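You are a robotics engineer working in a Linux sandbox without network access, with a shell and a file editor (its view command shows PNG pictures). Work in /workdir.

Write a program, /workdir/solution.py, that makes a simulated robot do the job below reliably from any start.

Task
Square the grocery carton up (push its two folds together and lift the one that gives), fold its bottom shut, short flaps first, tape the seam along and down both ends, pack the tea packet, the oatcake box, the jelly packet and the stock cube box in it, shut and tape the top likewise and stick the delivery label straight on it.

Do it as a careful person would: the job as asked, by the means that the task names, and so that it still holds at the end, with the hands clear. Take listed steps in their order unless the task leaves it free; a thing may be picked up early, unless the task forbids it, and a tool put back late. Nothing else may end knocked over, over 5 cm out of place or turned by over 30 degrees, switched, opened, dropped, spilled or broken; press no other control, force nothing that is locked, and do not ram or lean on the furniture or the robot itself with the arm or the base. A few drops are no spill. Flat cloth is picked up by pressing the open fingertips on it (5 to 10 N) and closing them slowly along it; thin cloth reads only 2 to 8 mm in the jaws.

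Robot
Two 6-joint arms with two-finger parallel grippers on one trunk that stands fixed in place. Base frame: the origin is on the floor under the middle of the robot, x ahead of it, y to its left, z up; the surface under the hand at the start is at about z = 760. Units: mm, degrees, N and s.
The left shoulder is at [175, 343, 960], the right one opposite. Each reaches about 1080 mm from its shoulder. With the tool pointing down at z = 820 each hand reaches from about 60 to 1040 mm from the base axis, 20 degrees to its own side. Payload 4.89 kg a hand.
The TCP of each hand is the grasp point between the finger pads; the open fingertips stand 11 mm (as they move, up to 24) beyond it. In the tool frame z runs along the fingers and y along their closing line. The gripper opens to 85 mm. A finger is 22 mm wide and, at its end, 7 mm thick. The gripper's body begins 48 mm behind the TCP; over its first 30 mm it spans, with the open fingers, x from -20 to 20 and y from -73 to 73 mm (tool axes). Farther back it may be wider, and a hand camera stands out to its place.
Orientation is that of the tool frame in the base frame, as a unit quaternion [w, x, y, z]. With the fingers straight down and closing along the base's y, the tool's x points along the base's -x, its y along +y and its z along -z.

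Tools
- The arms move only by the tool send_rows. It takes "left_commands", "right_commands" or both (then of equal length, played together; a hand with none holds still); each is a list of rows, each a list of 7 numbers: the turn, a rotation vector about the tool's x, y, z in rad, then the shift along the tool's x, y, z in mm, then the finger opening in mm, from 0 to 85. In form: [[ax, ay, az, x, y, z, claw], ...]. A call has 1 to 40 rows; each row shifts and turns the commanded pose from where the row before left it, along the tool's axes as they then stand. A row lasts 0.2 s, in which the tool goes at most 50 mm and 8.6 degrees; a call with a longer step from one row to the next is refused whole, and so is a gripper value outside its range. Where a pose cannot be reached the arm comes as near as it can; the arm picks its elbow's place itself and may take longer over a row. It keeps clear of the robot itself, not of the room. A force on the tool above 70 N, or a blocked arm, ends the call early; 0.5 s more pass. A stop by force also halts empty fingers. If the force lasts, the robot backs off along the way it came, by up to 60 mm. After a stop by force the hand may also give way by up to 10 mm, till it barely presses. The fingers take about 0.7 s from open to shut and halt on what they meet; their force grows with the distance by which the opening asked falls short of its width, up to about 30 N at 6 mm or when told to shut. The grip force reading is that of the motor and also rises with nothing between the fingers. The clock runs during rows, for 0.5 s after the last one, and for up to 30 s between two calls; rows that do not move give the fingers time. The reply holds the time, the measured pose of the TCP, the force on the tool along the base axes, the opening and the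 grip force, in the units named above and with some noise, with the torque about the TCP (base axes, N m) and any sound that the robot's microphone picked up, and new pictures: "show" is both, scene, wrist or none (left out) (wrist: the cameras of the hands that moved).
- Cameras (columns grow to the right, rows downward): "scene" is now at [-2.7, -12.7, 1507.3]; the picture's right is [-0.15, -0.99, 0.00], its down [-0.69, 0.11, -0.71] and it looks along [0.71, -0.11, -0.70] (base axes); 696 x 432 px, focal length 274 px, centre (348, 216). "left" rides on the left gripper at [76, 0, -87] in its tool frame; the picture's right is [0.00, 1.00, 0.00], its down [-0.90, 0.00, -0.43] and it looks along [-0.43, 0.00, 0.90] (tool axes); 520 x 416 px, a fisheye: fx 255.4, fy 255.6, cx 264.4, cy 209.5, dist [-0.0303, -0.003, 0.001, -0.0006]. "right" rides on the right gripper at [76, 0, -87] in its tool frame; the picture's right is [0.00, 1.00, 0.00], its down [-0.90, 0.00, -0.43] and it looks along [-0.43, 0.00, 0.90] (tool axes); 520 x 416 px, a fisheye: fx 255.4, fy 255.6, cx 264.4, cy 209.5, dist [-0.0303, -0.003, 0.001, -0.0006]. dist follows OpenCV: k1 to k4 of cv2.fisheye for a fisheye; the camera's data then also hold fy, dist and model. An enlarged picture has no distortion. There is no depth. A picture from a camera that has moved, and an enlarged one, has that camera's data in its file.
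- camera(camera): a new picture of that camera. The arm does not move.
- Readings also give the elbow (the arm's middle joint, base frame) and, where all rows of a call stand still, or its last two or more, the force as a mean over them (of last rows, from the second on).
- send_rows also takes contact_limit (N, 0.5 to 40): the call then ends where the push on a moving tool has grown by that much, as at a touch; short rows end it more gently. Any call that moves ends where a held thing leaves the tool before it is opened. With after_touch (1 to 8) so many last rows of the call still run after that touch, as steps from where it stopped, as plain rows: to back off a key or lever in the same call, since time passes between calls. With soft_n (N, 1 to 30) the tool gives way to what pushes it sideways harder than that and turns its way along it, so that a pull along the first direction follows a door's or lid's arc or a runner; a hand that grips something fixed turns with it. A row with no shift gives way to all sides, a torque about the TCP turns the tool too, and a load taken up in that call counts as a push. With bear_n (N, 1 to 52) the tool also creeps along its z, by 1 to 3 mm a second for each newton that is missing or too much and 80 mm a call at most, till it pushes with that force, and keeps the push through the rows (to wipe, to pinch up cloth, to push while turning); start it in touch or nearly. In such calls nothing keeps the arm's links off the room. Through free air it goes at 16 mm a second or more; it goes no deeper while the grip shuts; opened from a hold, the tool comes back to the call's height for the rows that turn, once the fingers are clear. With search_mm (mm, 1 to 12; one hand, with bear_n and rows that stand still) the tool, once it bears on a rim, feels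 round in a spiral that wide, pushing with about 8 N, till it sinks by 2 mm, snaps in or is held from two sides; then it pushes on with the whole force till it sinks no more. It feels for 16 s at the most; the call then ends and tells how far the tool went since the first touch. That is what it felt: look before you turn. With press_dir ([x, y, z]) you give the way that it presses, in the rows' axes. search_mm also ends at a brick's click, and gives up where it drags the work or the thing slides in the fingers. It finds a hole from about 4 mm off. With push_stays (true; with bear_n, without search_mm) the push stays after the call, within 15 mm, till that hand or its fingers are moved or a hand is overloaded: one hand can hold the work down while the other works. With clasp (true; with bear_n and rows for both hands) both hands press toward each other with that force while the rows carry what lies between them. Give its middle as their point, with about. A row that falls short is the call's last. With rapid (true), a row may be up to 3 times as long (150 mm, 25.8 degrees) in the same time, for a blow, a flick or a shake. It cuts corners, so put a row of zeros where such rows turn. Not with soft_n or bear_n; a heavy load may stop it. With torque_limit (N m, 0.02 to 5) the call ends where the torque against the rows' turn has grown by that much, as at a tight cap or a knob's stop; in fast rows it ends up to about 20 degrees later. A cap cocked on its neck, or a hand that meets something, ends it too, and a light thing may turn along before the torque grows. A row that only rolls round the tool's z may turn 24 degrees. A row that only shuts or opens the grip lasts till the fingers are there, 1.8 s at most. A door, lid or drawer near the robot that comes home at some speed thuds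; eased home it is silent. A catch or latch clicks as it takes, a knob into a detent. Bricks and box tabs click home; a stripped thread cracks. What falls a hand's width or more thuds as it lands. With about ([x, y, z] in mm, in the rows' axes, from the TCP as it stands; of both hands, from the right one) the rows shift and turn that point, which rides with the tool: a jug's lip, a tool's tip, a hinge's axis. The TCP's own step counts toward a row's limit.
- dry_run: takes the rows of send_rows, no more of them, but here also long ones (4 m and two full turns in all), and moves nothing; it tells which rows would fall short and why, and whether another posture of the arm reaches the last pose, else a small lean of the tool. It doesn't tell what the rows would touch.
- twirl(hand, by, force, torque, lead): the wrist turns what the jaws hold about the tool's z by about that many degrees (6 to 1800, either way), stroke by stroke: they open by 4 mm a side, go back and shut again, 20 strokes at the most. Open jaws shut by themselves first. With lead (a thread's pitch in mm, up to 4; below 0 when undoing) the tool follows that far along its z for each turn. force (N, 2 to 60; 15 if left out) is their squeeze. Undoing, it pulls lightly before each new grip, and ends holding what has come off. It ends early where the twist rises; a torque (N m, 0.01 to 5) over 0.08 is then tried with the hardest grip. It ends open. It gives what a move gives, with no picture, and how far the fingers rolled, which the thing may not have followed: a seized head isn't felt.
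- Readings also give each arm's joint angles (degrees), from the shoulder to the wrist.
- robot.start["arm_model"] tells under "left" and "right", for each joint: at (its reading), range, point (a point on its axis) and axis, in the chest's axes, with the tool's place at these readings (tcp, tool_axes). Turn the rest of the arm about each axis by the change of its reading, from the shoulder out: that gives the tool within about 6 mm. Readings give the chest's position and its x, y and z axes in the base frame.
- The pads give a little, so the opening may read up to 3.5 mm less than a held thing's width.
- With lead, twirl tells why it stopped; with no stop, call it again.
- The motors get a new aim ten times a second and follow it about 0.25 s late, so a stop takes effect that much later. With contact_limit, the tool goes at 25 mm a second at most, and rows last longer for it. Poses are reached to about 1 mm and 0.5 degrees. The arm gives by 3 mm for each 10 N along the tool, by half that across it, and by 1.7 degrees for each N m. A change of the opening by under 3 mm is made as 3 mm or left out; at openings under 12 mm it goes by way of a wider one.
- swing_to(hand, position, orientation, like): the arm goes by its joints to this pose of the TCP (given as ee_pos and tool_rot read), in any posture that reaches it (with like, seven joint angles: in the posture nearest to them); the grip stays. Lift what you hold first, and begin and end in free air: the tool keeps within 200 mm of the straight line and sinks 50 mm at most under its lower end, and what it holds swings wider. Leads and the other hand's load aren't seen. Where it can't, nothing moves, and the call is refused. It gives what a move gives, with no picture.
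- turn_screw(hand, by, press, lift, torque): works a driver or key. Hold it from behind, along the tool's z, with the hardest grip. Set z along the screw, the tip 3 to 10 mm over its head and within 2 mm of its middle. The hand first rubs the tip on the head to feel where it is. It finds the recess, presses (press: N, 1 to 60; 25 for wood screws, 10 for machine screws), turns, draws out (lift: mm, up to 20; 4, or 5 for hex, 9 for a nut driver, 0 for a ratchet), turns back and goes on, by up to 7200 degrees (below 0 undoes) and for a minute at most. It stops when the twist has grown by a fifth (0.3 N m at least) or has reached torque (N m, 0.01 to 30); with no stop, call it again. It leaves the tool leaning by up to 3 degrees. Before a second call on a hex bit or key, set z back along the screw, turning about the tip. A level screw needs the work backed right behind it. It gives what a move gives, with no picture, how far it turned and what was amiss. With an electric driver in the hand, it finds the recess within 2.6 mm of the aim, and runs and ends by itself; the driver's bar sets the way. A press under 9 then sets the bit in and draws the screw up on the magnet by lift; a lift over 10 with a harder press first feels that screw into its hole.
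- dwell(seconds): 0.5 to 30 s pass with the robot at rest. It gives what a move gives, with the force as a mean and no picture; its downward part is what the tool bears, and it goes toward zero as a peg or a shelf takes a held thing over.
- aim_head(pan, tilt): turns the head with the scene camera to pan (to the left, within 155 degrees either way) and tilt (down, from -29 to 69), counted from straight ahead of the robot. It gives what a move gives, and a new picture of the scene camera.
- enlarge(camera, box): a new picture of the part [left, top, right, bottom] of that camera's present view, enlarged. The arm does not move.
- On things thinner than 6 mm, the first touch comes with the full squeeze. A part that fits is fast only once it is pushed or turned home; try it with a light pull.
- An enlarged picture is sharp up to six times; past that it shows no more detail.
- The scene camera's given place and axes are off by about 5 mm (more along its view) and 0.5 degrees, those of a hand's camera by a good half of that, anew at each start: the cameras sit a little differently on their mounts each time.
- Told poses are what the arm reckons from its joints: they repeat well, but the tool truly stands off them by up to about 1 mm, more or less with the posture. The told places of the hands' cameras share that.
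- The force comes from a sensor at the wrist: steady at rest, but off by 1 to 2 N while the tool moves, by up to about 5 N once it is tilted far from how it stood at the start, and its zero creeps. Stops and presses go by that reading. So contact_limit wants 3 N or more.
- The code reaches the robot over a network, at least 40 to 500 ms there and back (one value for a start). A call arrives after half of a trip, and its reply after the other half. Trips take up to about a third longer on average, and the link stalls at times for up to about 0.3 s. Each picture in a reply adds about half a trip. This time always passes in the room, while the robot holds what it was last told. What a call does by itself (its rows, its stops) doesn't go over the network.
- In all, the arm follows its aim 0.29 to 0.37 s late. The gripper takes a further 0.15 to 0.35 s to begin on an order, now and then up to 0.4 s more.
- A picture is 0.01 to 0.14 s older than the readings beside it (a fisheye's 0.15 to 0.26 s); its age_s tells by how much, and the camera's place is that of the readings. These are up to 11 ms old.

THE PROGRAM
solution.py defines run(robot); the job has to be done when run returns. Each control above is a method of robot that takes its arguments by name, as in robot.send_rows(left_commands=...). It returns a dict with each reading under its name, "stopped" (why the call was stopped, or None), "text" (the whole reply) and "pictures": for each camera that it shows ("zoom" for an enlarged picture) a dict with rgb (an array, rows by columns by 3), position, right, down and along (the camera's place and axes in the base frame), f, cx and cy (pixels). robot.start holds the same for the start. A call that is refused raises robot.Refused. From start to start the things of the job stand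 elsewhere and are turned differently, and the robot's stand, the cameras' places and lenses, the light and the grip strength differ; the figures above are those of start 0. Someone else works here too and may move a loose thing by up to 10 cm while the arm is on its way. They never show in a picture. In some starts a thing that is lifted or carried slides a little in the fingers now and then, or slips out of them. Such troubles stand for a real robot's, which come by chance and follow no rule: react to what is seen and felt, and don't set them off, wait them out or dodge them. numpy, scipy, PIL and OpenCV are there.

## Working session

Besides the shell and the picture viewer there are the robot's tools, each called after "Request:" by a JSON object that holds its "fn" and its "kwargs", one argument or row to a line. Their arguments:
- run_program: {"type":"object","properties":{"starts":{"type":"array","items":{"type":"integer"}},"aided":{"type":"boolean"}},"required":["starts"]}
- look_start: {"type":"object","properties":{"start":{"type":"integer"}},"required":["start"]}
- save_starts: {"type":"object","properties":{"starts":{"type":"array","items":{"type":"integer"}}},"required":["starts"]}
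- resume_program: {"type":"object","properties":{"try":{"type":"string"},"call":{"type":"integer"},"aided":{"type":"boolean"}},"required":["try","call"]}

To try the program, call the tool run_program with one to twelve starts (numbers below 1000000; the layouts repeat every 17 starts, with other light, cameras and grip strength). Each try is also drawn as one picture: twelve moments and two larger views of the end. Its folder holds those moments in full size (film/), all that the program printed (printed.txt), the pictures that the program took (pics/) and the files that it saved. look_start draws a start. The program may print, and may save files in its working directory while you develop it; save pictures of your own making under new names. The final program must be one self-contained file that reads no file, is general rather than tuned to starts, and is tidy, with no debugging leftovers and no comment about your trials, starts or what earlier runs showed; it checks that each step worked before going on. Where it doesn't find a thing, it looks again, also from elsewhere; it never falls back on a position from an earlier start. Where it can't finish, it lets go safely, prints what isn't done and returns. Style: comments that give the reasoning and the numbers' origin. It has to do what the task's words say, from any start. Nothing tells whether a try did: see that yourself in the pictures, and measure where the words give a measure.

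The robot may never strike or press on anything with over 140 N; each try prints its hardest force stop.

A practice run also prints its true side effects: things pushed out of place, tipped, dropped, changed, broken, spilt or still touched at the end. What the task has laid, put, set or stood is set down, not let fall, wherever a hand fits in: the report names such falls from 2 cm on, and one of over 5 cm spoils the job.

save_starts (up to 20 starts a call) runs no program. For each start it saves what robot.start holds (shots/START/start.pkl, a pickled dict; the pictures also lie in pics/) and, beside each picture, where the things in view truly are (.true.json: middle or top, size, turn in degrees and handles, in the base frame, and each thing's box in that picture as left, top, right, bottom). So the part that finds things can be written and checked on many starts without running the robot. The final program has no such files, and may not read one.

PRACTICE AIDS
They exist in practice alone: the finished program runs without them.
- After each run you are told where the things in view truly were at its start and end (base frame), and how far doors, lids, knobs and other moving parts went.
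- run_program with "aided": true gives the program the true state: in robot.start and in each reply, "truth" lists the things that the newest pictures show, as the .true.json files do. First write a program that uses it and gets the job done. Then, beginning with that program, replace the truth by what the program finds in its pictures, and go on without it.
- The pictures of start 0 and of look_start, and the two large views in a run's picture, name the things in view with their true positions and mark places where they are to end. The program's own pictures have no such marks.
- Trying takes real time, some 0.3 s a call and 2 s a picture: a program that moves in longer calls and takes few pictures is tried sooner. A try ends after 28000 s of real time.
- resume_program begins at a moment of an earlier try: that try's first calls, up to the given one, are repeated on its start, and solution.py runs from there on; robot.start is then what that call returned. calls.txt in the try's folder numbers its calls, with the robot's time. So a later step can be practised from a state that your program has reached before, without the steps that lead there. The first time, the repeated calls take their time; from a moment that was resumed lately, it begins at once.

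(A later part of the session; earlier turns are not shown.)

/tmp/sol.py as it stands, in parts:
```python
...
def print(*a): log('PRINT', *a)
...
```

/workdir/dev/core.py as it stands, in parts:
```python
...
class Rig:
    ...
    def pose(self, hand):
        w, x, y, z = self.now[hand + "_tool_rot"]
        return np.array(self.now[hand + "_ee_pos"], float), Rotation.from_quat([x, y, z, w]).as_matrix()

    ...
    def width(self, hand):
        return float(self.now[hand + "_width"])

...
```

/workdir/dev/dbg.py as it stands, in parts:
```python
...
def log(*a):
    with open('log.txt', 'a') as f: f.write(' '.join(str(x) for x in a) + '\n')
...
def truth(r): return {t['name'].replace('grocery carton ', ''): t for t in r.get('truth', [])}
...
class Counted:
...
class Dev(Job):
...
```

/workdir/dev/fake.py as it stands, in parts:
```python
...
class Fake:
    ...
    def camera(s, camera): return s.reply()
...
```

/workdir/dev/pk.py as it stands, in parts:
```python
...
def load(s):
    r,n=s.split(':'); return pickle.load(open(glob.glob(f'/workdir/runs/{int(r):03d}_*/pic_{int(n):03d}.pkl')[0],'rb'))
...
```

View /tmp/m.png

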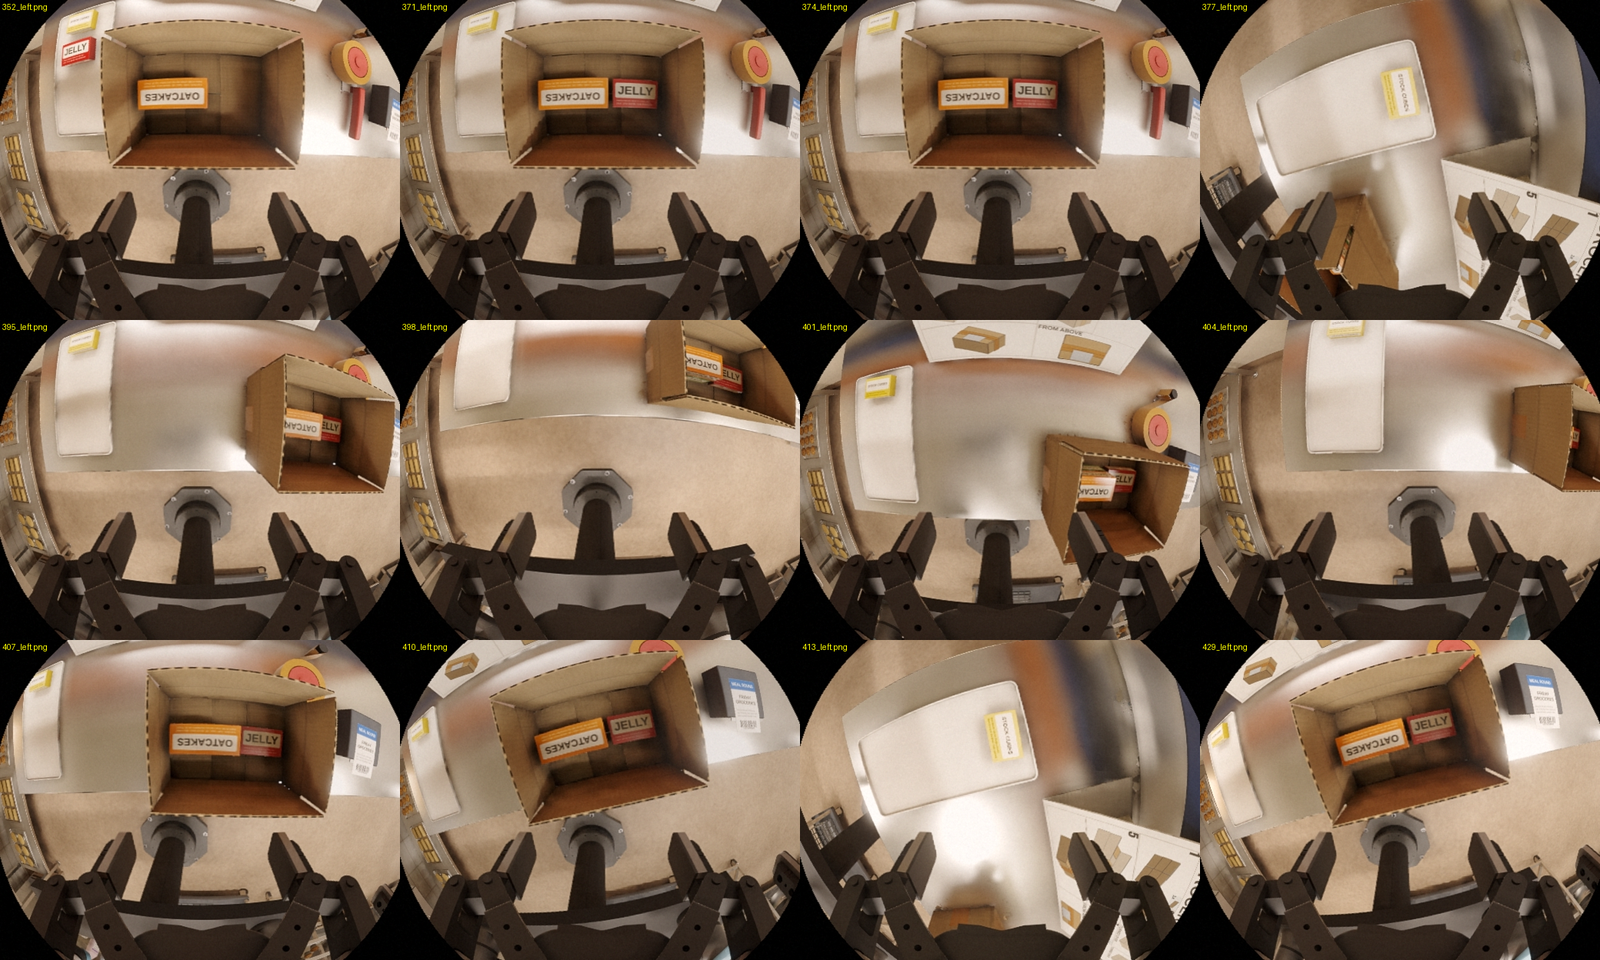

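```bash
cd /workdir; grep -H "Trouble" runs/0{47,48,49,50,64,65,75}_*/printed.txt runs/0{47,48,49}_*/log.txt 2>/dev/null | sed 's#runs/##' | cut -c1-160; cat dev/dbg.py
```

```text
050_start456794/printed.txt:Trouble: the carton slipped out of the fingers
050_start5004/printed.txt:Trouble: the tape gun slipped out of the fingers
050_start5004/printed.txt:Trouble: the tape gun is nowhere to be seen
050_start5004/printed.txt:Trouble: the tape gun is nowhere to be seen
050_start5004/printed.txt:Trouble: the tape gun is nowhere to be seen
050_start70006/printed.txt:Trouble: the carton slipped out of the fingers
050_start70006/printed.txt:Trouble: the tape gun has turned too far in the fingers
064_start5004/printed.txt:Trouble: a finger did not reach the table beside the carton's fold
065_start20414/printed.txt:Trouble: the tape gun slipped out of the fingers
065_start20414/printed.txt:Trouble: the fingers met the tape gun
065_start20414/printed.txt:Trouble: the fingers met the tape gun
065_start20414/printed.txt:Trouble: the fingers met the tape gun
065_start510013/printed.txt:Trouble: the tape gun slipped out of the fingers
075_start255014/printed.txt:Trouble: the stock cube box slipped out of the fingers
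075_start68000/printed.txt:Trouble: the stock cube box did not go down into the carton
075_start68000/printed.txt:Trouble: a place is out of the left arm's reach
075_start68000/printed.txt:Trouble: a place is out of the left arm's reach
075_start68000/printed.txt:Trouble: a place is out of the left arm's reach
075_start68004/printed.txt:Trouble: the stock cube box slipped out of the fingers
075_start765013/printed.txt:Trouble: the stock cube box is not between the fingers
047_start14/log.txt:PRINT Trouble: an arm could not reach where it had to go
047_start14/log.txt:PRINT Trouble: an arm could not reach where it had to go
047_start14/log.txt:PRINT Trouble: an arm could not reach where it had to go
047_start14/log.txt:PRINT Trouble: an arm could not reach where it had to go
047_start14/log.txt:PRINT Trouble: the oatcake box slipped out of the fingers
047_start14/log.txt:PRINT Trouble: 85.2 is not a number from 0 to 85
047_start14/log.txt:PRINT Trouble: 85.2 is not a number from 0 to 85
047_start14/log.txt:PRINT Trouble: 85.2 is not a number from 0 to 85
047_start14/log.txt:PRINT Trouble: the tape gun is nowhere to be seen
047_start14/log.txt:PRINT Trouble: 85.2 is not a number from 0 to 85
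047_start14/log.txt:PRINT Trouble: 85.2 is not a number from 0 to 85
047_start14/log.txt:PRINT Trouble: 85.2 is not a number from 0 to 85
047_start14/log.txt:PRINT Trouble: 85.2 is not a number from 0 to 85
047_start14/log.txt:PRINT Trouble: 85.2 is not a number from 0 to 85
047_start14/log.txt:PRINT Trouble: 85.2 is not a number from 0 to 85
047_start14/log.txt:PRINT Trouble: 85.2 is not a number from 0 to 85
047_start14/log.txt:PRINT Trouble: 85.2 is not a number from 0 to 85
047_start14/log.txt:PRINT Trouble: 85.2 is not a number from 0 to 85
047_start14/log.txt:PRINT Trouble: 85.2 is not a number from 0 to 85
047_start14/log.txt:PRINT Trouble: 85.2 is not a number from 0 to 85
047_start14/log.txt:PRINT Trouble: 85.2 is not a number from 0 to 85
047_start14/log.txt:PRINT Trouble: 85.2 is not a number from 0 to 85
047_start14/log.txt:PRINT Trouble: 85.2 is not a number from 0 to 85
047_start14/log.txt:PRINT Trouble: 85.2 is not a number from 0 to 85
047_start14/log.txt:PRINT Trouble: 85.2 is not a number from 0 to 85
047_start14/log.txt:PRINT Trouble: 85.2 is not a number from 0 to 85
047_start14/log.txt:PRINT Trouble: 85.2 is not a number from 0 to 85
047_start14/log.txt:PRINT Trouble: 85.2 is not a number from 0 to 85
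047_start5/log.txt:PRINT Trouble: the carton is nowhere to be seen
047_start5/log.txt:PRINT Trouble: 85.1 is not a number from 0 to 85
047_start5/log.txt:PRINT Trouble: 85.1 is not a number from 0 to 85
047_start5/log.txt:PRINT Trouble: 85.1 is not a number from 0 to 85
047_start5/log.txt:PRINT Trouble: the carton is nowhere to be seen
047_start5/log.txt:PRINT Trouble: 85.1 is not a number from 0 to 85
047_start5/log.txt:PRINT Trouble: 85.1 is not a number from 0 to 85
047_start5/log.txt:PRINT Trouble: 85.1 is not a number from 0 to 85
047_start5/log.txt:PRINT Trouble: the carton is nowhere to be seen
047_start5/log.txt:PRINT Trouble: 85.1 is not a number from 0 to 85
047_start5/log.txt:PRINT Trouble: 85.1 is not a number from 0 to 85
047_start5/log.txt:PRINT Trouble: 85.1 is not a number from 0 to 85
047_start5/log.txt:PRINT Trouble: the carton is nowhere to be seen
047_start5/log.txt:PRINT Trouble: 85.1 is not a number from 0 to 85
047_start5/log.txt:PRINT Trouble: 85.1 is not a number from 0 to 85
047_start5/log.txt:PRINT Trouble: 85.1 is not a number from 0 to 85
047_start9/log.txt:PRINT Trouble: the carton is nowhere to be seen
047_start9/log.txt:PRINT Trouble: 85.2 is not a number from 0 to 85
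047_start9/log.txt:PRINT Trouble: 85.2 is not a number from 0 to 85
047_start9/log.txt:PRINT Trouble: 85.2 is not a number from 0 to 85
047_start9/log.txt:PRINT Trouble: the carton is nowhere to be seen
047_start9/log.txt:PRINT Trouble: 85.2 is not a number from 0 to 85
047_start9/log.txt:PRINT Trouble: 85.2 is not a number from 0 to 85
047_start9/log.txt:PRINT Trouble: 85.2 is not a number from 0 to 85
047_start9/log.txt:PRINT Trouble: 85.2 is not a number from 0 to 85
047_start9/log.txt:PRINT Trouble: 85.2 is not a number from 0 to 85
047_start9/log.txt:PRINT Trouble: 85.2 is not a number from 0 to 85
048_start10/log.txt:PRINT Trouble: the stock cube box is nowhere to be seen
048_start10/log.txt:PRINT Trouble: the stock cube box is nowhere to be seen
048_start10/log.txt:PRINT Trouble: the stock cube box is nowhere to be seen
048_start16/log.txt:PRINT Trouble: the jelly packet slipped out of the fingers
049_start17/log.txt:PRINT Trouble: the right hand found nothing to press on


import json, pickle, os, sys, time
np.set_printoptions(precision=1, suppress=True, linewidth=250)
Spot.__repr__ = lambda s: '(%.1f, %.1f, %.1f deg)' % (s.x, s.y, s.heading)
def log(*a):
    with open('log.txt', 'a') as f: f.write(' '.join(str(x) for x in a) + '\n')
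def fmt(v): return ','.join('%.1f' % x for x in v)
def truth(r): return {t['name'].replace('grocery carton ', ''): t for t in r.get('truth', [])}
def tr(r):
    T = truth(r); out = []
    for n in sorted(T):
        t = T[n]
        if 'now' in t: out.append('%s=%.0f' % (''.join(w[0] for w in n.split()), t['now']))
        elif n == 'inside': out.append('in %s y%s' % (t.get('top'), t.get('yaw')))
    return ' '.join(out)
def caller():
    f = sys._getframe(2); names = []
    while f:
        n = f.f_code.co_name
        if n not in ('send', 'move', 'call', 'together', 'travel', '<lambda>', 'run', 'photo', 'run_steps', 'fly', 'achieve', 'look', 'find') and f.f_globals is globals(): names.append('%s:%d' % (n, f.f_lineno))
        f = f.f_back
    return '<'.join(names[:2])
class Counted:
    def __init__(s, robot, n=0): s._r = robot; s.n = n; s.start = robot.start; s.Refused = robot.Refused; s.job = None; s.peek = None; s.box = (270, 120, 420, 240); s.known = {}
    def __getattr__(s, name):
        f = getattr(s._r, name)
        def call(**kw):
            s.n += 1; r = f(**kw); g = s.job; who = caller()
            line = '%d t%.0f %s' % (s.n, r.get('t', 0), who)
            if r.get('pictures'): s.last = r
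            if name == 'send_rows':
                for h in HANDS:
                    F = np.array(r[h + '_ft_force'])
                    if h + '_commands' in kw or np.linalg.norm(F) > 6.5:
                        p = np.array(r[h + '_ee_pos']); e = p - g.aim[h][0]
                        line += ' |%s %s' % (h[0], ','.join('%.0f' % x for x in p)) + (' e' + fmt(e) if np.abs(e).max() > 1.5 else '') + ' F' + fmt(F) + ' w%.0f' % r[h + '_width']
            else:
                line += ' ' + name + ' ' + tr(r)
                for k, t in truth(r).items():
                    if 'size' in t and 'centre' in t:
                        v = np.array([*t['centre'], t['yaw'], t.get('tilt', 0)])
                        if k in s.known and np.abs(v - s.known[k]).max() > 3 and max(v[2], s.known[k][2]) < (850 if 'gun' in k else 9999): line += '\n    MOVED %s %s -> %s' % (k, fmt(s.known[k]), fmt(v))
                        s.known[k] = v
                for k, p in r['pictures'].items():
                    pickle.dump(dict(pic=p, truth=truth(r), who=who, now={k: v for k, v in g.now.items() if k not in ('pictures', 'truth')}, state=snapshot(g)), open('pic_%03d.pkl' % s.n, 'wb'))
            odd = [l.replace('the force on the tool changed by as much as was asked', 'TOUCH').split('; the commanded')[0][:160] for l in r['text'].splitlines() if not l.startswith(('t:', 'left_', 'right_', 'chest', 'head pan', 'left joints', 'right joints'))]
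            log(line, *(odd if name == 'send_rows' else []))
            if name == 'send_rows' and s.peek and s.peek(who):
                s.n += 1; q = s._r.enlarge(camera='scene', box=list(s.box)); log('   ', s.n, 'peek', tr(q))
            return r
        return call
def snapshot(g):
    def enc(v):
        if isinstance(v, Spot): return ('Spot', v.x, v.y, v.heading)
        if isinstance(v, dict): return {k: enc(x) for k, x in v.items()}
        return v
    return {k: enc(v) for k, v in g.__dict__.items() if k not in ('robot', 'now', 'arm', 'plan', 'move')}
def restore(g, s):
    def dec(v):
        if isinstance(v, tuple) and len(v) == 4 and isinstance(v[0], str) and v[0] == 'Spot': return Spot(*v[1:])
        if isinstance(v, dict): return {k: dec(x) for k, x in v.items()}
        return v
    g.__dict__.update({k: dec(v) for k, v in s.items()})
def shot(g, box=(250, 110, 430, 250)):
    try: return g.robot.enlarge(camera='scene', box=list(box))
    except Exception as e: log('no shot', e)
def wrap(a, about=0.0, period=180.0): return (a - about + period / 2) % period - period / 2 + about
def box_truth(T):
    for k in ('top flap', 'bottom flap', 'wall'):
        if 'left ' + k in T and 'right ' + k in T:
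            key = 'centre' if k == 'wall' else 'pivot'
            a, b = np.array(T['left ' + k][key]), np.array(T['right ' + k][key]); d = a - b
            return Spot(*((a + b) / 2)[:2], wrap(math.degrees(math.atan2(d[1], d[0])) - 90))
    for k in ('top flap', 'bottom flap'):
        if 'front ' + k in T and 'back ' + k in T:
            a, b = np.array(T['front ' + k]['pivot']), np.array(T['back ' + k]['pivot']); d = a - b
            return Spot(*((a + b) / 2)[:2], wrap(math.degrees(math.atan2(d[1], d[0]))))
    i = T['inside']; return Spot(*i['top'][:2], wrap(i['yaw'] + 90))
def tube_truth(T):
    i = T['inside']; return Spot(*i['top'][:2], wrap(i['yaw'] + 90)).moved(v=44.3), (T['left wall']['now'] if 'left wall' in T else 180 - T['back wall']['now'])
def true_spot(T, name, state):
    if name == 'carton': return tube_truth(T)[0] if state in ('flat', 'skewed', 'square') else box_truth(T)
    if name == 'fallen gun': t = T['red tape gun']; return Spot(*t['handles'][0][:2], t['yaw']).moved(u=-1, v=-58)
    if name == 'tape gun': t = T['red tape gun']; return Spot(*t['handles'][0][:2], t['yaw']).moved(u=-1, v=6)
    t = T['delivery label' if name == 'label' else name]; return Spot(*t['centre'][:2], t['yaw'] + 90)
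_fit = Plan.fit
def fit_logged(s, parts, guess, reach, swing):
    t0 = time.time(); r = _fit(s, parts, guess, reach, swing)
    name = [k for k, v in {**CARTON, **THINGS}.items() if v[0] is parts] or [sys._getframe(1).f_code.co_name]
    log('    fit', name[0], r.spot, [x if isinstance(x, (tuple, str)) else float(x) for x in r.shapes], 'q %.2f %.2f' % r[2:], '%.1fs' % (time.time() - t0)); return r
Plan.fit = fit_logged
_bare = bare_stretch
def bare_stretch(photo, carton, track):
    rgb, _ = photo.sample(np.array([[carton.at(u, v * s, h) for v in (8, 12, 16, 36, 40, 44) for s in (-1, 1)] for u, h in track]))
    tape, board = (part.sum(1)[:, 1] / part.sum(1)[:, 0] for part in np.split(rgb, 2, axis=1))
    n = _bare(photo, carton, track); log('    bare', n, np.percentile(100 * tape / board, [0, 50, 90, 100]).round()); return n
def print(*a): log('PRINT', *a)
class Dev(Job):
    def find(s, name, *a):
        state, seen = super().find(name, *a)
        try: t = true_spot(truth(s.robot.last), name, state); log('   SEEN', name, state, 'err', fmt(t.local(seen.spot.at(0, 0, 0))[:2]), '%.1f' % wrap(seen.spot.heading - t.heading))
        except KeyError: log('   SEEN', name, state)
        return state, seen
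    def calibrate(s, name):
        super().calibrate(name); log('   OFFSET', s.offset[THINGS[name][1]])
    def measure_gun(s):
        hub = super().measure_gun(); o, t = s.gun_in_hand; T = truth(s.robot.last); p, R = s.pose('right')
        log('   GUN turn %.1f grip' % math.degrees(math.atan2(t[2, 0], t[0, 0])), -t.T @ o, 'err', s.hub_error, 'true handle', 'red tape gun' in T and t.T @ (R.T @ (np.array(T['red tape gun']['handles'][0]) - p) - o)); return hub
def run_steps(robot, source=None, first=0, last=99, cls=None, peek=None):
    c = Counted(robot); c.peek = peek and (lambda who: re.search(peek, who))
    if source:
        s = pickle.load(open('/workdir/runs/%s/ck_%d.pkl' % (source, first), 'rb'))
        c.start = {**s['start'], **robot.start}; c.n = s['n']
    g = (cls or Dev)(c); c.job = g
    if source: restore(g, s['state'])
    for i, (name, done, work) in enumerate(g.steps()):
        if i < first: continue
        pickle.dump(dict(n=c.n, state=snapshot(g), start={k: c.start[k] for k in ('arm_model', 'chest position')}), open('ck_%d.pkl' % i, 'wb'))
        log('==== STEP', i, name, 'from call', c.n, 'real %.0f' % (time.time() % 100000))
        if i > last: return g
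        try:
            if not g.achieve(done, work): log('GAVE UP', name); return g
        except Exception as e:
            import traceback; log(traceback.format_exc(limit=-4)); shot(g); return g
    g.withdraw(); log('ALL DONE', 'real %.0f' % (time.time() % 100000))
    return g
def mid(robot, source, step, n):
    c = Counted(robot); s = pickle.load(open('/workdir/runs/%s/ck_%d.pkl' % (source, step), 'rb'))
    c.start = {**s['start'], **robot.start}; c.n = n
    g = Dev(c); c.job = g; restore(g, s['state']); g.settle(); g.opening = {h: g.width(h) for h in HANDS}
    return g
```

```bash
cd /workdir; cat dev/sight.py
```

```text
# ---------------------------------------------------------------- finding things in a picture

# Hue (middle and half width, degrees), then the ranges of saturation and brightness. They are wide, since light, glare
# and colour cast vary, and the carton's inside tints all things brown: colour only tells things apart, edges place them.
COLOURS = {"board": (32, 16, (0.17, 0.9), (0.1, 1)),
           "red": (6, 14, (0.18, 1), (0.25, 1)),
           "tape": (37, 12, (0.2, 1), (0.25, 1)),
           "blue": (215, 25, (0.16, 1), (0.2, 1)),
           "white": (0, 180, (0, 0.33), (0.5, 1)),
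           "tea packet": (120, 35, (0.18, 1), (0.2, 1)),
           "oatcake box": (32, 10, (0.35, 1), (0.45, 1)),
           "jelly packet": (6, 13, (0.33, 1), (0.3, 1)),
           "stock cube box": (50, 13, (0.2, 0.9), (0.48, 1))}
DIRECTIONS = 12  # edges are told apart by their direction, in steps of 15 degrees


class Sighting(namedtuple("Sighting", "spot shapes edges colours")):
    """Where a thing seems to lie, the shapes of its parts, and how well its edges and its colours show there (0 to 1)."""

    @property
    def clear(self):
        """Even the weaker edges show as steps of 3 in Lab, just over a camera's grain, and each colour at most of its marks."""
        return self.edges > 1 / 3 and self.colours > 0.5


def line(a, b, count=12):
    """Marks along an edge: rows of place, direction and kind (-1 for an edge, else the number of a colour)."""
    a, b = vec(*a), vec(*b)
    return np.array([[*(a + (b - a) * (i + 0.5) / count), *unit(b - a), -1] for i in range(count)])


def outline(u0, u1, v0, v1, h, count=12):
    corners = [(u0, v0, h), (u1, v0, h), (u1, v1, h), (u0, v1, h)]
    return np.vstack([line(corners[i - 1], corners[i], count) for i in range(4)])


def circle(u, v, h, radius, count=24):
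    return np.array([[u + radius * cos(a), v + radius * sin(a), h, -sin(a), cos(a), 0, -1] for a in np.arange(count) * 360 / count])


def painted(colour, marks):
    """The same marks, asking for a colour there and not for an edge."""
    return np.column_stack([marks[:, :6], np.full(len(marks), list(COLOURS).index(colour))])


def likeness(hsv, colour):
    """1 within a colour's ranges, fading to 0 over 8 degrees of hue or 0.08 of saturation or brightness."""
    hue, spread, *ranges = COLOURS[colour]
    like = np.clip((spread + 4 - np.abs((hsv[..., 0] - hue + 180) % 360 - 180)) / 8, 0, 1) if spread < 180 else 1.0
    for channel, (low, high) in zip((1, 2), ranges):
        like = like * np.clip(1 + np.minimum(hsv[..., channel] - low, high - hsv[..., channel]) / 0.08, 0, 1)
    return like


class Photo:
    """A hand camera's picture with its fisheye model."""

    FINGERS = 240  # the open fingers hide the rows below this one
    CIRCLE = 255  # the radius at which the lens's image ends (px)

    def __init__(self, picture, offset):
        self.rgb, self.lens = picture["rgb"], picture["dist"]
        self.eye = np.array(picture["position"], float) + offset
        self.axes = np.column_stack([picture["right"], picture["down"], picture["along"]])
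        self.centre, self.focal = vec(picture["cx"], picture["cy"]), vec(picture["f"], picture["fy"])

    def pixels(self, points):
        ray = (points - self.eye) @ self.axes
        aside = np.hypot(ray[..., 0], ray[..., 1]) + 1e-9
        angle = np.arctan2(aside, ray[..., 2])
        bent = angle * np.polyval([*self.lens[::-1], 1], angle ** 2)
        return self.centre + self.focal * ray[..., :2] * (bent / aside)[..., None]

    def sample(self, points):
        """The colours at an array of points, and which of them are in clear view."""
        at = self.pixels(points).astype(np.float32)
        seen = (at[..., 1] > 2) & (at[..., 1] < self.FINGERS) & (np.linalg.norm(at - self.centre, axis=-1) < self.CIRCLE)
        return cv2.remap(self.rgb.astype(np.float32) / 255, at, None, cv2.INTER_LINEAR, borderMode=cv2.BORDER_REPLICATE), seen


class Plan:
    """A photo redrawn as if the camera looked straight down, where moving a thing on the table only shifts its marks.

    It holds one map for each direction of an edge and one for each colour, all from 0 to 1.
    """

    FOCAL, HALF = 330.0, 400  # px: a little finer than the photo, and 50 degrees to each side
    UNSEEN = 0.3  # what is out of view neither draws a fit nor repels it

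    def __init__(self, photo):
        self.photo, self.eye = photo, photo.eye
        x, y = np.meshgrid(*[np.arange(-self.HALF, self.HALF + 1) / self.FOCAL] * 2)
        rgb, seen = photo.sample(self.eye + np.dstack([x, y, -np.ones_like(x)]))
        self.seen = cv2.erode(seen.astype(np.uint8), np.ones((7, 7)), borderValue=0) > 0
        # Shade changes lightness but hardly the tint, so the tint counts double.
        lab = cv2.cvtColor(rgb, cv2.COLOR_RGB2Lab) * np.float32([1, 2, 2])
        x, y = np.meshgrid(*[np.arange(-9.0, 10)] * 2)
        maps = []
        for angle in np.arange(DIRECTIONS) * 180 / DIRECTIONS:
            along, across = x * cos(angle) + y * sin(angle), y * cos(angle) - x * sin(angle)
            # The slope across the edge, smoothed over 4 px along it and over a camera's blur across it.
            kernel = across * np.exp(-(along / 4) ** 2 / 2 - (across / 1.3) ** 2 / 2)
            step = np.linalg.norm(cv2.filter2D(lab, -1, kernel * 2 / np.abs(kernel).sum()), axis=2)
            # A faint edge (a step of 6) counts half as much as the strongest, so that no single one decides.
            maps.append(step / (step + 6))
        hsv = cv2.cvtColor(cv2.GaussianBlur(rgb, (0, 0), 1.5), cv2.COLOR_RGB2HSV)
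        maps += [likeness(hsv, colour) for colour in COLOURS]
        self.sharp = np.where(self.seen, np.array(maps, np.float32), np.float32(self.UNSEEN))
        self.broad = np.array([cv2.dilate(m, np.ones((5, 5))) for m in self.sharp[:DIRECTIONS]] + list(self.sharp[DIRECTIONS:]))

    def lookup(self, marks, spot, shifts):
        """Map, row and column of each mark, for each shift of the spot along the base's x and y."""
        ray = spot.at(0, 0, 0) + marks[:, :3] @ spot.axes.T - self.eye
        way = marks[:, 3:6] @ spot.axes.T
        scale = self.FOCAL / np.maximum(-ray[:, 2], 20)
        flat = way[:, :2] + ray[:, :2] * (way[:, 2] * scale / self.FOCAL)[:, None]
        direction = np.rint(np.arctan2(flat[:, 1], flat[:, 0]) / math.pi * DIRECTIONS).astype(int) % DIRECTIONS
        column, row = (np.clip(np.rint((ray[:, i] + shifts[:, None]) * scale).astype(int) + self.HALF, 0, 2 * self.HALF) for i in (0, 1))
        return np.where(marks[:, 6] < 0, direction, DIRECTIONS + marks[:, 6].astype(int)), row[:, None], column[None]

    def search(self, maps, parts, guess, reach, step, swing, spin):
        """The best place on a grid for each heading, best first. Each part of a thing takes the shape that suits it best."""
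        shifts, found = np.arange(-math.ceil(reach / step), math.ceil(reach / step) + 1) * step, []
        for by in np.arange(-math.ceil(swing / spin), math.ceil(swing / spin) + 1) * spin:
            spot = guess.moved(by=by)
            scores = [np.array([maps[self.lookup(marks, spot, shifts)].sum(-1) for marks in part.values()]) for part in parts]
            total = sum(score.max(0) for score in scores)
            row, column = np.unravel_index(total.argmax(), total.shape)
            shapes = [list(part)[score[:, row, column].argmax()] for part, score in zip(parts, scores)]
            found.append((total.max(), Spot(spot.x + shifts[column], spot.y + shifts[row], spot.heading), shapes))
        return sorted(found, key=lambda f: -f[0])

    def fit(self, parts, guess, reach, swing):
        """Seek a thing (a list of parts, each a dict of shapes) within `reach` mm and `swing` degrees of a guess."""
        marks = np.vstack([next(iter(part.values())) for part in parts])
        # The first grid is as coarse as the broad maps allow: five pixels, also at the thing's far corners.
        step = 5 * (self.eye[2] - TABLE - marks[:, 2].max()) / self.FOCAL
        spin = math.degrees(1.5 * step / np.abs(marks[:, :2]).max())
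        few = [dict(list(part.items())[::2 if len(part) > 3 else 1]) for part in parts]
        rough = self.search(self.broad, few, guess, reach, step, swing, spin)[:4]
        best = max((self.search(self.sharp, parts, f[1], 1.5 * step, step / 4, spin, spin / 3)[0] for f in rough), key=lambda f: f[0])
        _, spot, shapes = self.search(self.sharp, parts, best[1], step / 3, step / 12, spin / 3, spin / 12)[0]
        return Sighting(spot, shapes, *self.judge(np.vstack([part[shape] for part, shape in zip(parts, shapes)]), spot))

    def judge(self, marks, spot):
        """How well the edges and the worst of the colours show at a spot; nothing counts unless half of it is in view."""
        index = self.lookup(marks, spot, np.zeros(1))
        value, seen, kind = self.sharp[index].ravel(), self.seen[index[1:]].ravel(), marks[:, 6]
        if min(seen[kind == k].mean() for k in set(kind)) < 0.5:
            return 0.0, 0.0
        # In a wrong place among straight-edged things many edges still match, so only the weakest third counts.
        edges = np.sort(value[seen & (kind < 0)])
        return edges[:len(edges) // 3].mean(), min(value[seen & (kind == k)].mean() for k in set(kind) - {-1})


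def find_hub(photo, hub, axes):
    """The middle of the tape gun's hub and the gun's axes, from the dark ring between the red hub and the roll.

    Between two fingers the gun can slide, and turn about their closing line only: four unknowns.
    """
    bearing, radius = np.arange(0, 2 * math.pi, 0.08)[:, None], np.arange(10, 64, 0.2)
    for _ in range(3):
        points = hub + np.dstack([radius * np.cos(bearing), radius * np.sin(bearing)]) @ axes[:, :2].T
        rgb, seen = photo.sample(points)
        hsv = cv2.cvtColor(cv2.blur(rgb, (5, 1)), cv2.COLOR_RGB2HSV)
        # Along each bearing, the ring is where it is darker than 3 mm (15 samples) farther in and farther out.
        inside, outside = np.roll(hsv, 15, 1), np.roll(hsv, -15, 1)
        ring = (np.minimum(inside, outside) - hsv)[..., 2] * likeness(inside, "red") * likeness(outside, "tape") * seen
        rays = (points[np.arange(len(ring)), ring.argmax(1)] - photo.eye)[ring.max(1) > 0.04]
        if len(rays) < len(ring) / 3:
            return None

        def misfit(x):
            middle, normal = hub + x[:3] - photo.eye, turn(axes[:, 1], x[3]) @ axes[:, 2]
            return np.linalg.norm(rays * (middle @ normal / (rays @ normal))[:, None] - middle, axis=1) - HUB_RADIUS

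        x = least_squares(misfit, np.zeros(4), loss="soft_l1", f_scale=0.3).x
        hub, axes = hub + x[:3], turn(axes[:, 1], x[3]) @ axes
    return hub, axes


def bare_stretch(photo, carton, track):
    """At how many of these places (u, h) on the carton's middle line there is no tape.

    Tape is redder than the board beside it: its share of green is a tenth less, in light, shade and gloss alike.
    The samples lie 8 mm or more from the seam and from the tape's borders.
    """
    across = [v * s for v in (8, 12, 16, 36, 40, 44) for s in (-1, 1)]
    rgb, _ = photo.sample(np.array([[carton.at(u, v, h) for v in across] for u, h in track]))
    tape, board = (part.sum(1)[:, 1] / part.sum(1)[:, 0] for part in np.split(rgb, 2, axis=1))
    return int(np.sum(tape > 0.96 * board))


# ---------------------------------------------------------------- what the things look like from above

def lying_carton(skews):
    """The open-ended tube on its front wall, with its end walls at one of these angles; 2 degrees is flat."""
    def shape(skew):
        left, high, far = WIDTH * cos(skew) - LENGTH / 2, WIDTH * sin(skew) + 2 * BOARD, WALL / 2 + FLAP
        foot, right = -LENGTH / 2 - BOARD * sin(skew), left + LENGTH
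        marks = [line((right - 1, -far, high), (right - 1, far, high), 20), line((foot, -far, BOARD), (foot, far, BOARD), 20),
                 painted("board", outline(left + 12, right - 12, 12 - far, far - 12, high, 6))]
        for s in (-1, 1):
            marks += [line((left, s * far, high), (right, s * far, high), 16),
                      line((foot, s * (far - 2), 2 * BOARD), (left, s * (far - 2), high), 8),
                      line((left, s * WALL / 2, high), (left, s * far, high), 5)]
        return np.vstack(marks)

    return [{skew: shape(skew) for skew in skews}]


def open_carton(end):
    """The carton with the four flaps of this end standing up: both borders of each flap's edge.

    These edges are so near the camera that a few millimetres of error in its height matter, so their height is fitted too.
    """
    def shape(high):
        u, v = LENGTH / 2, WIDTH / 2
        marks = [painted("board", outline(-u, u, -v, v, high - 25, 6))]
        for s in (-1, 1):
            for k in (0, BOARD):
                marks += [line((-u, s * (v + k), high), (u, s * (v + k), high), 16),
                          line((s * (u + k), -v, high - BOARD), (s * (u + k), v, high - BOARD))]
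        return np.vstack(marks)

    return [{error: shape(RIM[end] + FLAP + error) for error in range(-9, 10, 3)}]


def ajar_carton(end):
    """The carton with its two long flaps sprung back part of the way; 0 degrees is upright, 90 shut."""
    across = vec(LENGTH / 2 - 2, 0, 0)

    def flap(s, angle):
        up, out = vec(0, -s * sin(angle), cos(angle)), vec(0, s * cos(angle), sin(angle)) * BOARD
        crease = vec(0, s * (FLANK - BOARD / 2), RIM[end]) + out / 2
        tip, face = crease + up * FLAP, crease + up * 60
        return np.vstack([line(tip - across, tip + across), line(tip - out - across, tip - out + across),
                          line(crease - across, crease + across, 16), *[line(crease + k * across, tip + k * across, 10) for k in (-1, 1)],
                          painted("board", line(face - across * 0.8, face + across * 0.8, 8))])

    return [{angle: flap(s, angle) for angle in np.arange(24, 76, 1.5)} for s in (-1, 1)]


def shut_carton(end):
    """The closed end, with the two borders of the tape or with the bare seam."""
    top = RIM[end] + BOARD / 2
    body = np.vstack([outline(1.5 - END, END - 1.5, -FLANK, FLANK, top, 16), painted("board", outline(-105, 105, -70, 70, top, 6))])
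    return [{0: body}, {v: np.vstack([line((-END, s * v, top), (END, s * v, top)) for s in (-1, 1)]) for v in (TAPE / 2, 1.5)}]


def carton_on_side():
    """The carton on its side, the open top towards the robot: a wall and its flap face up."""
    u, near, far, top = LENGTH / 2, -WALL / 2 - FLAP, WALL / 2 + BOARD / 2, 2 * FLANK
    return [{0: np.vstack([outline(-u - 1, u + 1, near, far, top, 16),
                           painted("board", outline(12 - u, u - 12, near + 12, far - 12, top, 6))])}]


def packet(name, floor):
    """One of the goods, face up: a coloured top with a white name panel, which takes the same share of each."""
    long, wide, high = GOODS[name]
    u, v, h = long / 2, wide / 2, floor + high
    return [{0: np.vstack([outline(-u, u, -v, v, h, 10), outline(-0.92 * u, 0.92 * u, -0.33 * v, 0.74 * v, h, 6),
                           *[painted(name, line((-0.9 * u, k * v, h), (0.9 * u, k * v, h), 8)) for k in (-0.88, -0.42, 0.87)],
                           *[painted("white", line((-0.8 * u, k * v, h), (0.8 * u, k * v, h), 4)) for k in (-0.2, 0.62)]])}]


def tape_gun():
    """The gun on its side, about the middle of its handle: a red hub in the roll of tape, and the handle's two sides."""
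    u, v, h = HANDLE[1] - HUB[1], HUB[0] - HANDLE[0], GUN_HEIGHT + HUB[2]
    top = GUN_HEIGHT + HANDLE[2]
    return [{0: np.vstack([circle(u, v, h, HUB_RADIUS), circle(u, v, h, ROLL_RADIUS), painted("red", circle(u, v, h, 28, 10)),
                           painted("tape", circle(u, v, h, 46, 10)),
                           *[line((k, -60, top - 3), (k, 60, top - 3), 14) for k in (-HANDLE_WIDTH / 2, HANDLE_WIDTH / 2)]])}]


def fallen_gun():
    """The gun however it has come to rest, about the free end of its handle: that bar, its end, and the roll beyond it.

    The handle may lean on something and so look larger, hence its width and the place of its end are left open.
    """
    u, v, h = HUB[1] - HANDLE[1], HUB[0] - HANDLE_END, GUN_HEIGHT + HANDLE[2]

    def bar(half):
        return np.vstack([*[line((k, 15, h), (k, 90, h), 16) for k in (-half, half)], painted("red", line((0, 15, h), (0, 90, h)))])

    def end(k):
        return np.vstack([line((-8, k, h), (8, k, h), 6), painted("red", line((-6, k + 5, h), (6, k + 5, h), 4))])

    def roll(side):
        """The quarter that is farthest from the handle's line, which the gun's steel plate doesn't hide from either side."""
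        rim, ring = (np.roll(circle(side * u, v, h + 10, r, 48), 6 if side > 0 else 30, 0)[:12] for r in (ROLL_RADIUS, 46))
        return np.vstack([rim, painted("tape", ring)])

    band = [line((k, v - 45, h + 20), (k, v + 25, h + 20), 12 if k == 0 else 6) for k in (-TAPE / 2, TAPE / 2, 0)]
    return [{width: bar(width / 2) for width in (22, 28, 34, 40)}, {k: end(k) for k in range(-30, 16, 3)},
            {"hub up": roll(-1), "on edge": np.vstack([*band[:2], painted("tape", band[2])]), "plate up": roll(1)}]


def standing_gun():
    """The gun on its roller and its roll, about the place under the raised end of its handle. The parts are a fallen gun's."""
    def at(u, along, across=HANDLE[1]):
        return (u, (along - HANDLE_END) * cos(STANDING) - (across - HANDLE[1]) * sin(STANDING),
                ROLLER - along * sin(STANDING) - across * cos(STANDING))

    def bar(u, count):
        return line(at(u, HANDLE_END + 15), at(u, HANDLE_END + 90), count)

    def band(u, count):
        """The tape on top of the roll, from where the handle no longer hides it, and on its last 30 mm to the roller."""
        top = [at(u, HUB[0] + ROLL_RADIUS * sin(a), HUB[1] - ROLL_RADIUS * cos(a)) for a in (-30, 10)]
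        return np.vstack([line(*top, count), line(at(u, -30, 10), at(u, 0, 0), count)])

    half, back = HANDLE[2], HANDLE[1] + HANDLE_WIDTH / 2
    return [{2 * half: np.vstack([bar(-half, 16), bar(half, 16), painted("red", bar(0, 12))])},
            {0: line(at(-10, HANDLE_END, back), at(10, HANDLE_END, back), 8)},
            {"standing": np.vstack([band(-TAPE / 2, 6), band(TAPE / 2, 6), painted("tape", band(0, 6))])}]


def label(h, slopes=((0, 0),), overhang=0):
    """The label, its blue heading (from 90 mm on) towards +v and its other end at the height h.

    Held by that end, it starts at a slope and sags by a further angle, as a beam does under its own weight.
    What overhangs the feeder is white on the white table, and has no edges to go by.
    """
    def shape(slope, sag):
        u, part = LABEL[0] / 2, np.arange(0.5, LABEL[1]) / LABEL[1]
        angles = np.radians(slope + sag * (1 - (1 - part) ** 3))
        spine = np.cumsum(np.column_stack([0 * part, np.cos(angles), -np.sin(angles)]), axis=0) + vec(0, -LABEL[1] / 2, h)

        def at(across, along):
            return spine[along] + vec(across, 0, 0)

        return np.vstack([*[line(at(-u, k), at(u, k), 10) for k in (0, 90, 113) if k >= overhang],
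                          *[line(at(s * u, k), at(s * u, k + 28), 4) for s in (-1, 1) for k in range(overhang, 85, 28)],
                          *[painted("blue", line(at(-u, k), at(u, k), 6)) for k in (94, 109)],
                          *[painted("white", line(at(k, 30), at(k, 85), 6)) for k in (3 - u, u - 3)]])

    return [{slope: shape(*slope) for slope in slopes}]
```

Request:
{"fn": "save_starts", "kwargs": {
  "starts": [68000]
}}

```text
shots/68000: start.pkl, pics/000_scene.true.json, pics/000_right.true.json, pics/000_left.true.json
```

```bash
cd /workdir
cat > dev/x8.py <<'EOF'


def run(robot):
    s = pickle.load(open('/workdir/shots/68000/start.pkl', 'rb'))
    c = Counted(robot); c.start = {**{k: s[k] for k in ('arm_model', 'chest position')}, **robot.start}; c.n = 332
    log(robot.start['text'][:900])
    g = Dev(c); c.job = g
    r = c.camera(camera='left')
    for k, t in truth(r).items(): log('  T', k, {a: b for a, b in t.items() if a in ('centre', 'yaw', 'tilt', 'size', 'now', 'top', 'pivot')})
    log('pose', g.pose('left')[0], g.width('left'))
EOF
cd dev; ./mk.sh core.py sizes.py sight.py eyes.py job.py dbg.py x8.py
```

```text
(no output)
```

Request:
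{"fn": "resume_program", "kwargs": {
  "try": "075_start68000",
  "call": 332,
  "aided": true
}}

```text
start 68000: the program ran to its end; ended at 934 s after 1 calls; force stops 0; side effects: gb stock is still touched; picture: runs/077_start68000/film.png
truly, at the start (base frame, mm): grocery carton middle [750.0, 15.0, 762.0], turned -96.0 degrees; tea packet middle [640.0, 247.0, 784.0], turned -88.0 degrees; grocery carton inside top [706.0, 19.0, 848.0], turned -96.0 degrees; oatcake box middle [719.0, 247.0, 784.0], turned -92.0 degrees; jelly packet middle [798.0, 246.0, 778.0], turned -89.0 degrees; stock cube box middle [877.0, 245.0, 777.0], turned -93.0 degrees; delivery label middle [674.0, -557.0, 835.0], turned -94.0 degrees; grocery tray middle [758.0, 246.0, 766.0], turned -90.0 degrees; grocery carton left bottom flap middle [664.0, 59.0, 769.0], turned to 0.0 degrees (shut 90.0, open 0.0); grocery carton front bottom flap middle [657.0, 24.0, 762.0], turned to 0.0 degrees (shut 90.0, open 0.0); grocery carton left wall middle [754.0, 50.0, 769.0], turned to 2.0 degrees (shut 90.0, open 0.0); grocery carton back bottom flap middle [640.0, -145.0, 772.0], turned to 0.0 degrees (shut 90.0, open 0.0); grocery carton back wall middle [734.0, -154.0, 772.0], turned to 178.0 degrees (shut 90.0, open 0.0); grocery carton left top flap middle [843.0, 41.0, 769.0], turned to 0.0 degrees (shut 90.0, open 0.0); grocery carton front top flap middle [844.0, 6.0, 762.0], turned to 0.0 degrees (shut 90.0, open 0.0)
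truly, at the end (base frame, mm): grocery carton middle [754.0, -229.0, 812.0], turned -92.0 degrees; tea packet middle [670.0, -177.0, 787.0], turned 89.0 degrees; grocery carton inside top [668.0, -227.0, 768.0], turned -92.0 degrees; oatcake box middle [670.0, -179.0, 827.0], turned 88.0 degrees; jelly packet middle [667.0, -289.0, 781.0], turned -92.0 degrees; stock cube box middle [679.0, -92.0, 968.0], turned -90.0 degrees; delivery label middle [674.0, -557.0, 835.0], turned -94.0 degrees; grocery carton left top flap middle [671.0, -115.0, 902.0], turned to 10.8 degrees (shut 90.0, open 0.0); grocery carton front top flap middle [754.0, -229.0, 906.0], turned to 0.2 degrees (shut 90.0, open 0.0); grocery carton left wall middle [671.0, -107.0, 812.0], turned to 88.5 degrees (shut 90.0, open 0.0); grocery carton back top flap middle [581.0, -229.0, 906.0], turned to 1.0 degrees (shut 90.0, open 0.0); grocery carton right top flap middle [664.0, -351.0, 902.0], turned to -0.0 degrees (shut 90.0, open 0.0); grocery carton left bottom flap middle [671.0, -150.0, 765.0], turned to 89.8 degrees (shut 90.0, open 0.0); grocery carton back wall middle [581.0, -229.0, 812.0], turned to 91.5 degrees (shut 90.0, open 0.0); grocery carton front bottom flap middle [711.0, -228.0, 762.0], turned to 90.1 degrees (shut 90.0, open 0.0); grocery carton right wall middle [664.0, -351.0, 812.0], turned to 88.5 degrees (shut 90.0, open 0.0)
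truly, parts that move: grocery carton left bottom flap turns from 90 (shut) to 0 (open) degrees: 0 at the start, -0.4 to 96.5 on the way, 89.8 at the end; grocery carton front bottom flap turns from 90 (shut) to 0 (open) degrees: 0 at the start, 0 to 90.3 on the way, 90.1 at the end; grocery carton left wall turns from 90 (shut) to 0 (open) degrees: 2 at the start, 2 to 135 on the way, 88.5 at the end; grocery carton back bottom flap turns from 90 (shut) to 0 (open) degrees: 0 at the start, -0.4 to 90.3 on the way, 90.1 at the end; grocery carton back wall turns from 90 (shut) to 0 (open) degrees: 178 at the start, 45 to 178 on the way, 91.5 at the end; grocery carton left top flap turns from 90 (shut) to 0 (open) degrees: 0 at the start, 0 to 10.9 on the way, 10.8 at the end; grocery carton front top flap turns from 90 (shut) to 0 (open) degrees: 0 at the start, -0.3 to 0.8 on the way, 0.2 at the end; grocery carton back top flap turns from 90 (shut) to 0 (open) degrees: 0 at the start, 0 to 1.6 on the way, 1 at the end
```

```bash
cd /workdir; cat runs/077_start68000/log.txt | cut -c1-260; ls runs/077_start68000/pics
```

```text
t: 933.8
left_ee_pos: [678.7, -84.4, 1008.3]
left_tool_rot: [0.0, 0.708, 0.707, 0.0]
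left_ft_force: [-1.3, 2.0, 1.5]
left_moment: [-0.02, -0.07, 0.0]
left_width: 46.6
left_grip_force: 16.4
left_joint angles: [29.5, 44.0, 0.0, 48.3, 92.3, 90.0, -60.6]
left_elbow: [313.1, 267.8, 1266.0]
right_ee_pos: [560.1, -399.9, 1101.7]
right_tool_rot: [0.001, -0.003, 1.0, 0.0]
right_ft_force: [0.9, 0.7, -0.3]
right_moment: [-0.11, 0.1, 0.0]
right_width: 84.7
right_grip_force: 0.0
right_joint angles: [-13.2, -1.1, 0.0, 97.1, 96.2, 90.0, -13.6]
right_elbow: [54.0, -411.0, 1385.2]
left joints allow a turn about the tool's z of: [110.0, -230.0]
chest position: [0.0, 0.1, 960.2]
chest axes: [[1.0, -0.0001, 0.0], [0.0001, 1.0, -0.0001], [0.0, 0.0001, 1.0]]
333 t0  camera bbf=90 btf=1 bw=92 fbf=90 ftf=0 in [668.0, -227.0, 768.0] y-92.0 lbf=90 ltf=11 lw=88 rtf=-0
  T grocery carton {'centre': [754.0, -229.0, 812.0], 'size': [240.0, 101.0, 4.0], 'yaw': -92.0, 'tilt': 90}
  T tea packet {'centre': [670.0, -177.0, 787.0], 'size': [110.0, 52.0, 40.0], 'yaw': 89.0, 'tilt': 0}
  T inside {'top': [668.0, -227.0, 768.0], 'size': [228.0, 158.0], 'yaw': -92.0}
  T oatcake box {'centre': [670.0, -179.0, 827.0], 'size': [115.0, 50.0, 40.0], 'yaw': 88.0, 'tilt': 0}
  T jelly packet {'centre': [667.0, -289.0, 781.0], 'size': [85.0, 54.0, 28.0], 'yaw': -92.0, 'tilt': 0}
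  T stock cube box {'centre': [679.0, -93.0, 968.0], 'size': [75.0, 48.0, 26.0], 'yaw': -90.0, 'tilt': 33}
  T delivery label {'centre': [674.0, -557.0, 835.0], 'size': [76.0, 114.0, 0.0], 'yaw': -94.0, 'tilt': 0}
  T left top flap {'centre': [671.0, -115.0, 902.0], 'pivot': [671.0, -107.0, 859.0], 'now': 10.9}
  T front top flap {'centre': [754.0, -229.0, 906.0], 'pivot': [754.0, -229.0, 863.0], 'now': 0.2}
  T left wall {'centre': [671.0, -107.0, 812.0], 'pivot': [586.0, -109.0, 812.0], 'now': 88.5}
  T back top flap {'centre': [581.0, -229.0, 906.0], 'pivot': [581.0, -229.0, 863.0], 'now': 1.0}
  T right top flap {'centre': [664.0, -351.0, 902.0], 'pivot': [664.0, -351.0, 859.0], 'now': -0.0}
  T left bottom flap {'centre': [671.0, -150.0, 765.0], 'pivot': [671.0, -107.0, 766.0], 'now': 89.8}
  T back wall {'centre': [581.0, -229.0, 812.0], 'pivot': [579.0, -349.0, 812.0], 'now': 91.5}
  T front bottom flap {'centre': [711.0, -228.0, 762.0], 'pivot': [754.0, -229.0, 762.0], 'now': 90.1}
  T back bottom flap {'centre': [624.0, -230.0, 762.0], 'pivot': [581.0, -229.0, 762.0], 'now': 90.1}
pose [ 678.7  -84.4 1008.3] 46.6
384_left.json
384_left.png
```

```bash
cd /workdir
for r in 68004 255014 765013; do echo == $r; python3 - <<EOF
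import json,glob
fs=sorted(glob.glob('runs/075_start$r/pics/*_left.json'))
print(' '.join('%s:%d,%d'%(f.split('/')[-1][:3],*json.load(open(f))['position'][:2]) for f in fs[18:]))
EOF
done
grep -n -B6 -A3 "slipped" runs/048_start16/log.txt runs/047_start14/log.txt | cut -c1-250 | head -40
```

```text
== 68004
271:713,-38 283:684,-35 297:642,-34 300:644,-30 314:684,-34 317:685,-35 320:647,248 334:685,-34 337:686,-35 340:731,245 353:685,-35 356:685,-34 360:808,243 372:684,-34 375:684,-35 379:887,241 390:684,-34 393:884,241 396:844,249 408:686,-33 411:686,-36 423:709,-39 449:710,-40 452:708,-41 543:709,-41 546:587,176 554:710,-40 569:683,-47 604:709,-40
== 255014
259:565,175 268:693,-39 280:666,-34 294:626,-34 297:626,-32 311:667,-35 314:668,-33 317:635,318 331:669,-31 334:669,-33 337:712,323 350:667,-33 353:668,-33 357:792,319 369:668,-32 372:668,-33 376:870,317 387:667,-33 390:873,317 393:755,324 396:706,358 408:668,-32 411:668,-32 423:692,-39 449:694,-40 453:694,-40 536:692,-39 539:572,178 547:695,-38 562:667,-44 596:692,-39
== 765013
265:586,173 274:712,-41 286:684,-34 300:644,-34 303:643,-33 317:686,-34 320:686,-35 323:654,318 337:688,-34 340:685,-36 343:730,318 356:686,-34 359:686,-35 363:811,315 375:687,-35 378:686,-35 382:889,311 391:686,-35 394:889,315 397:800,317 409:686,-35 412:685,-35 424:711,-39 450:710,-41 453:709,-41 542:709,-41 546:587,177 554:709,-40 569:684,-46 607:710,-40
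runs/048_start16/log.txt-420-    fit jelly packet (794.9, 318.3, -0.3 deg) [0.0] q 0.92 1.00 0.0s
runs/048_start16/log.txt-421-   SEEN jelly packet jelly packet err -0.3,-0.1 -0.3
runs/048_start16/log.txt-422-308 t943 pack:1228 |l 796,330,832 F-0.8,0.0,0.9 w72
runs/048_start16/log.txt-423-309 t946 touch:275<pack:1229 |l 795,330,790 F0.1,-0.4,0.9 w72
runs/048_start16/log.txt-424-310 t948 grip:270<pack:1231 |l 795,330,791 F0.1,-0.1,1.0 w53
runs/048_start16/log.txt-425-311 t950 pack:1235 |l 788,330,828 e2.8,-0.9,-8.0 F-0.6,-0.3,0.8 w50 stopped in row 6 (left hand): the held thing left the tool
runs/048_start16/log.txt:426:PRINT Trouble: the jelly packet slipped out of the fingers
runs/048_start16/log.txt-427-312 t952 grip:270<withdraw:813 |l 788,330,828 F-0.9,-0.5,0.3 w62 |r 559,-399,1101 F0.1,0.1,0.4 w85
runs/048_start16/log.txt-428-313 t955 withdraw:818 |l 787,329,883 F-0.1,-0.1,0.0 w62
runs/048_start16/log.txt-429-314 t960 rest:661<withdraw:819 |l 560,400,1101 F-0.2,-0.5,0.2 w85
--
runs/047_start14/log.txt-370-    fit oatcake box (716.8, 317.4, -2.7 deg) [0.0] q 0.91 1.00 0.0s
runs/047_start14/log.txt-371-   SEEN oatcake box oatcake box err 1.5,0.9 0.3
runs/047_start14/log.txt-372-266 t738 pack:1214 |l 717,329,845 F0.1,0.5,0.3 w68
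runs/047_start14/log.txt-373-267 t740 touch:274<pack:1215 |l 717,330,801 F1.2,-0.2,0.1 w68
runs/047_start14/log.txt-374-268 t742 grip:269<pack:1217 |l 717,330,801 F0.6,0.0,0.5 w49
runs/047_start14/log.txt-375-269 t744 pack:1221 |l 708,330,846 F0.5,0.5,-0.5 w46 stopped in row 6 (left hand): the held thing left the tool
runs/047_start14/log.txt:376:PRINT Trouble: the oatcake box slipped out of the fingers
runs/047_start14/log.txt-377-PRINT Trouble: 85.2 is not a number from 0 to 85
runs/047_start14/log.txt-378-PRINT Trouble: 85.2 is not a number from 0 to 85
runs/047_start14/log.txt-379-PRINT Trouble: 85.2 is not a number from 0 to 85
```

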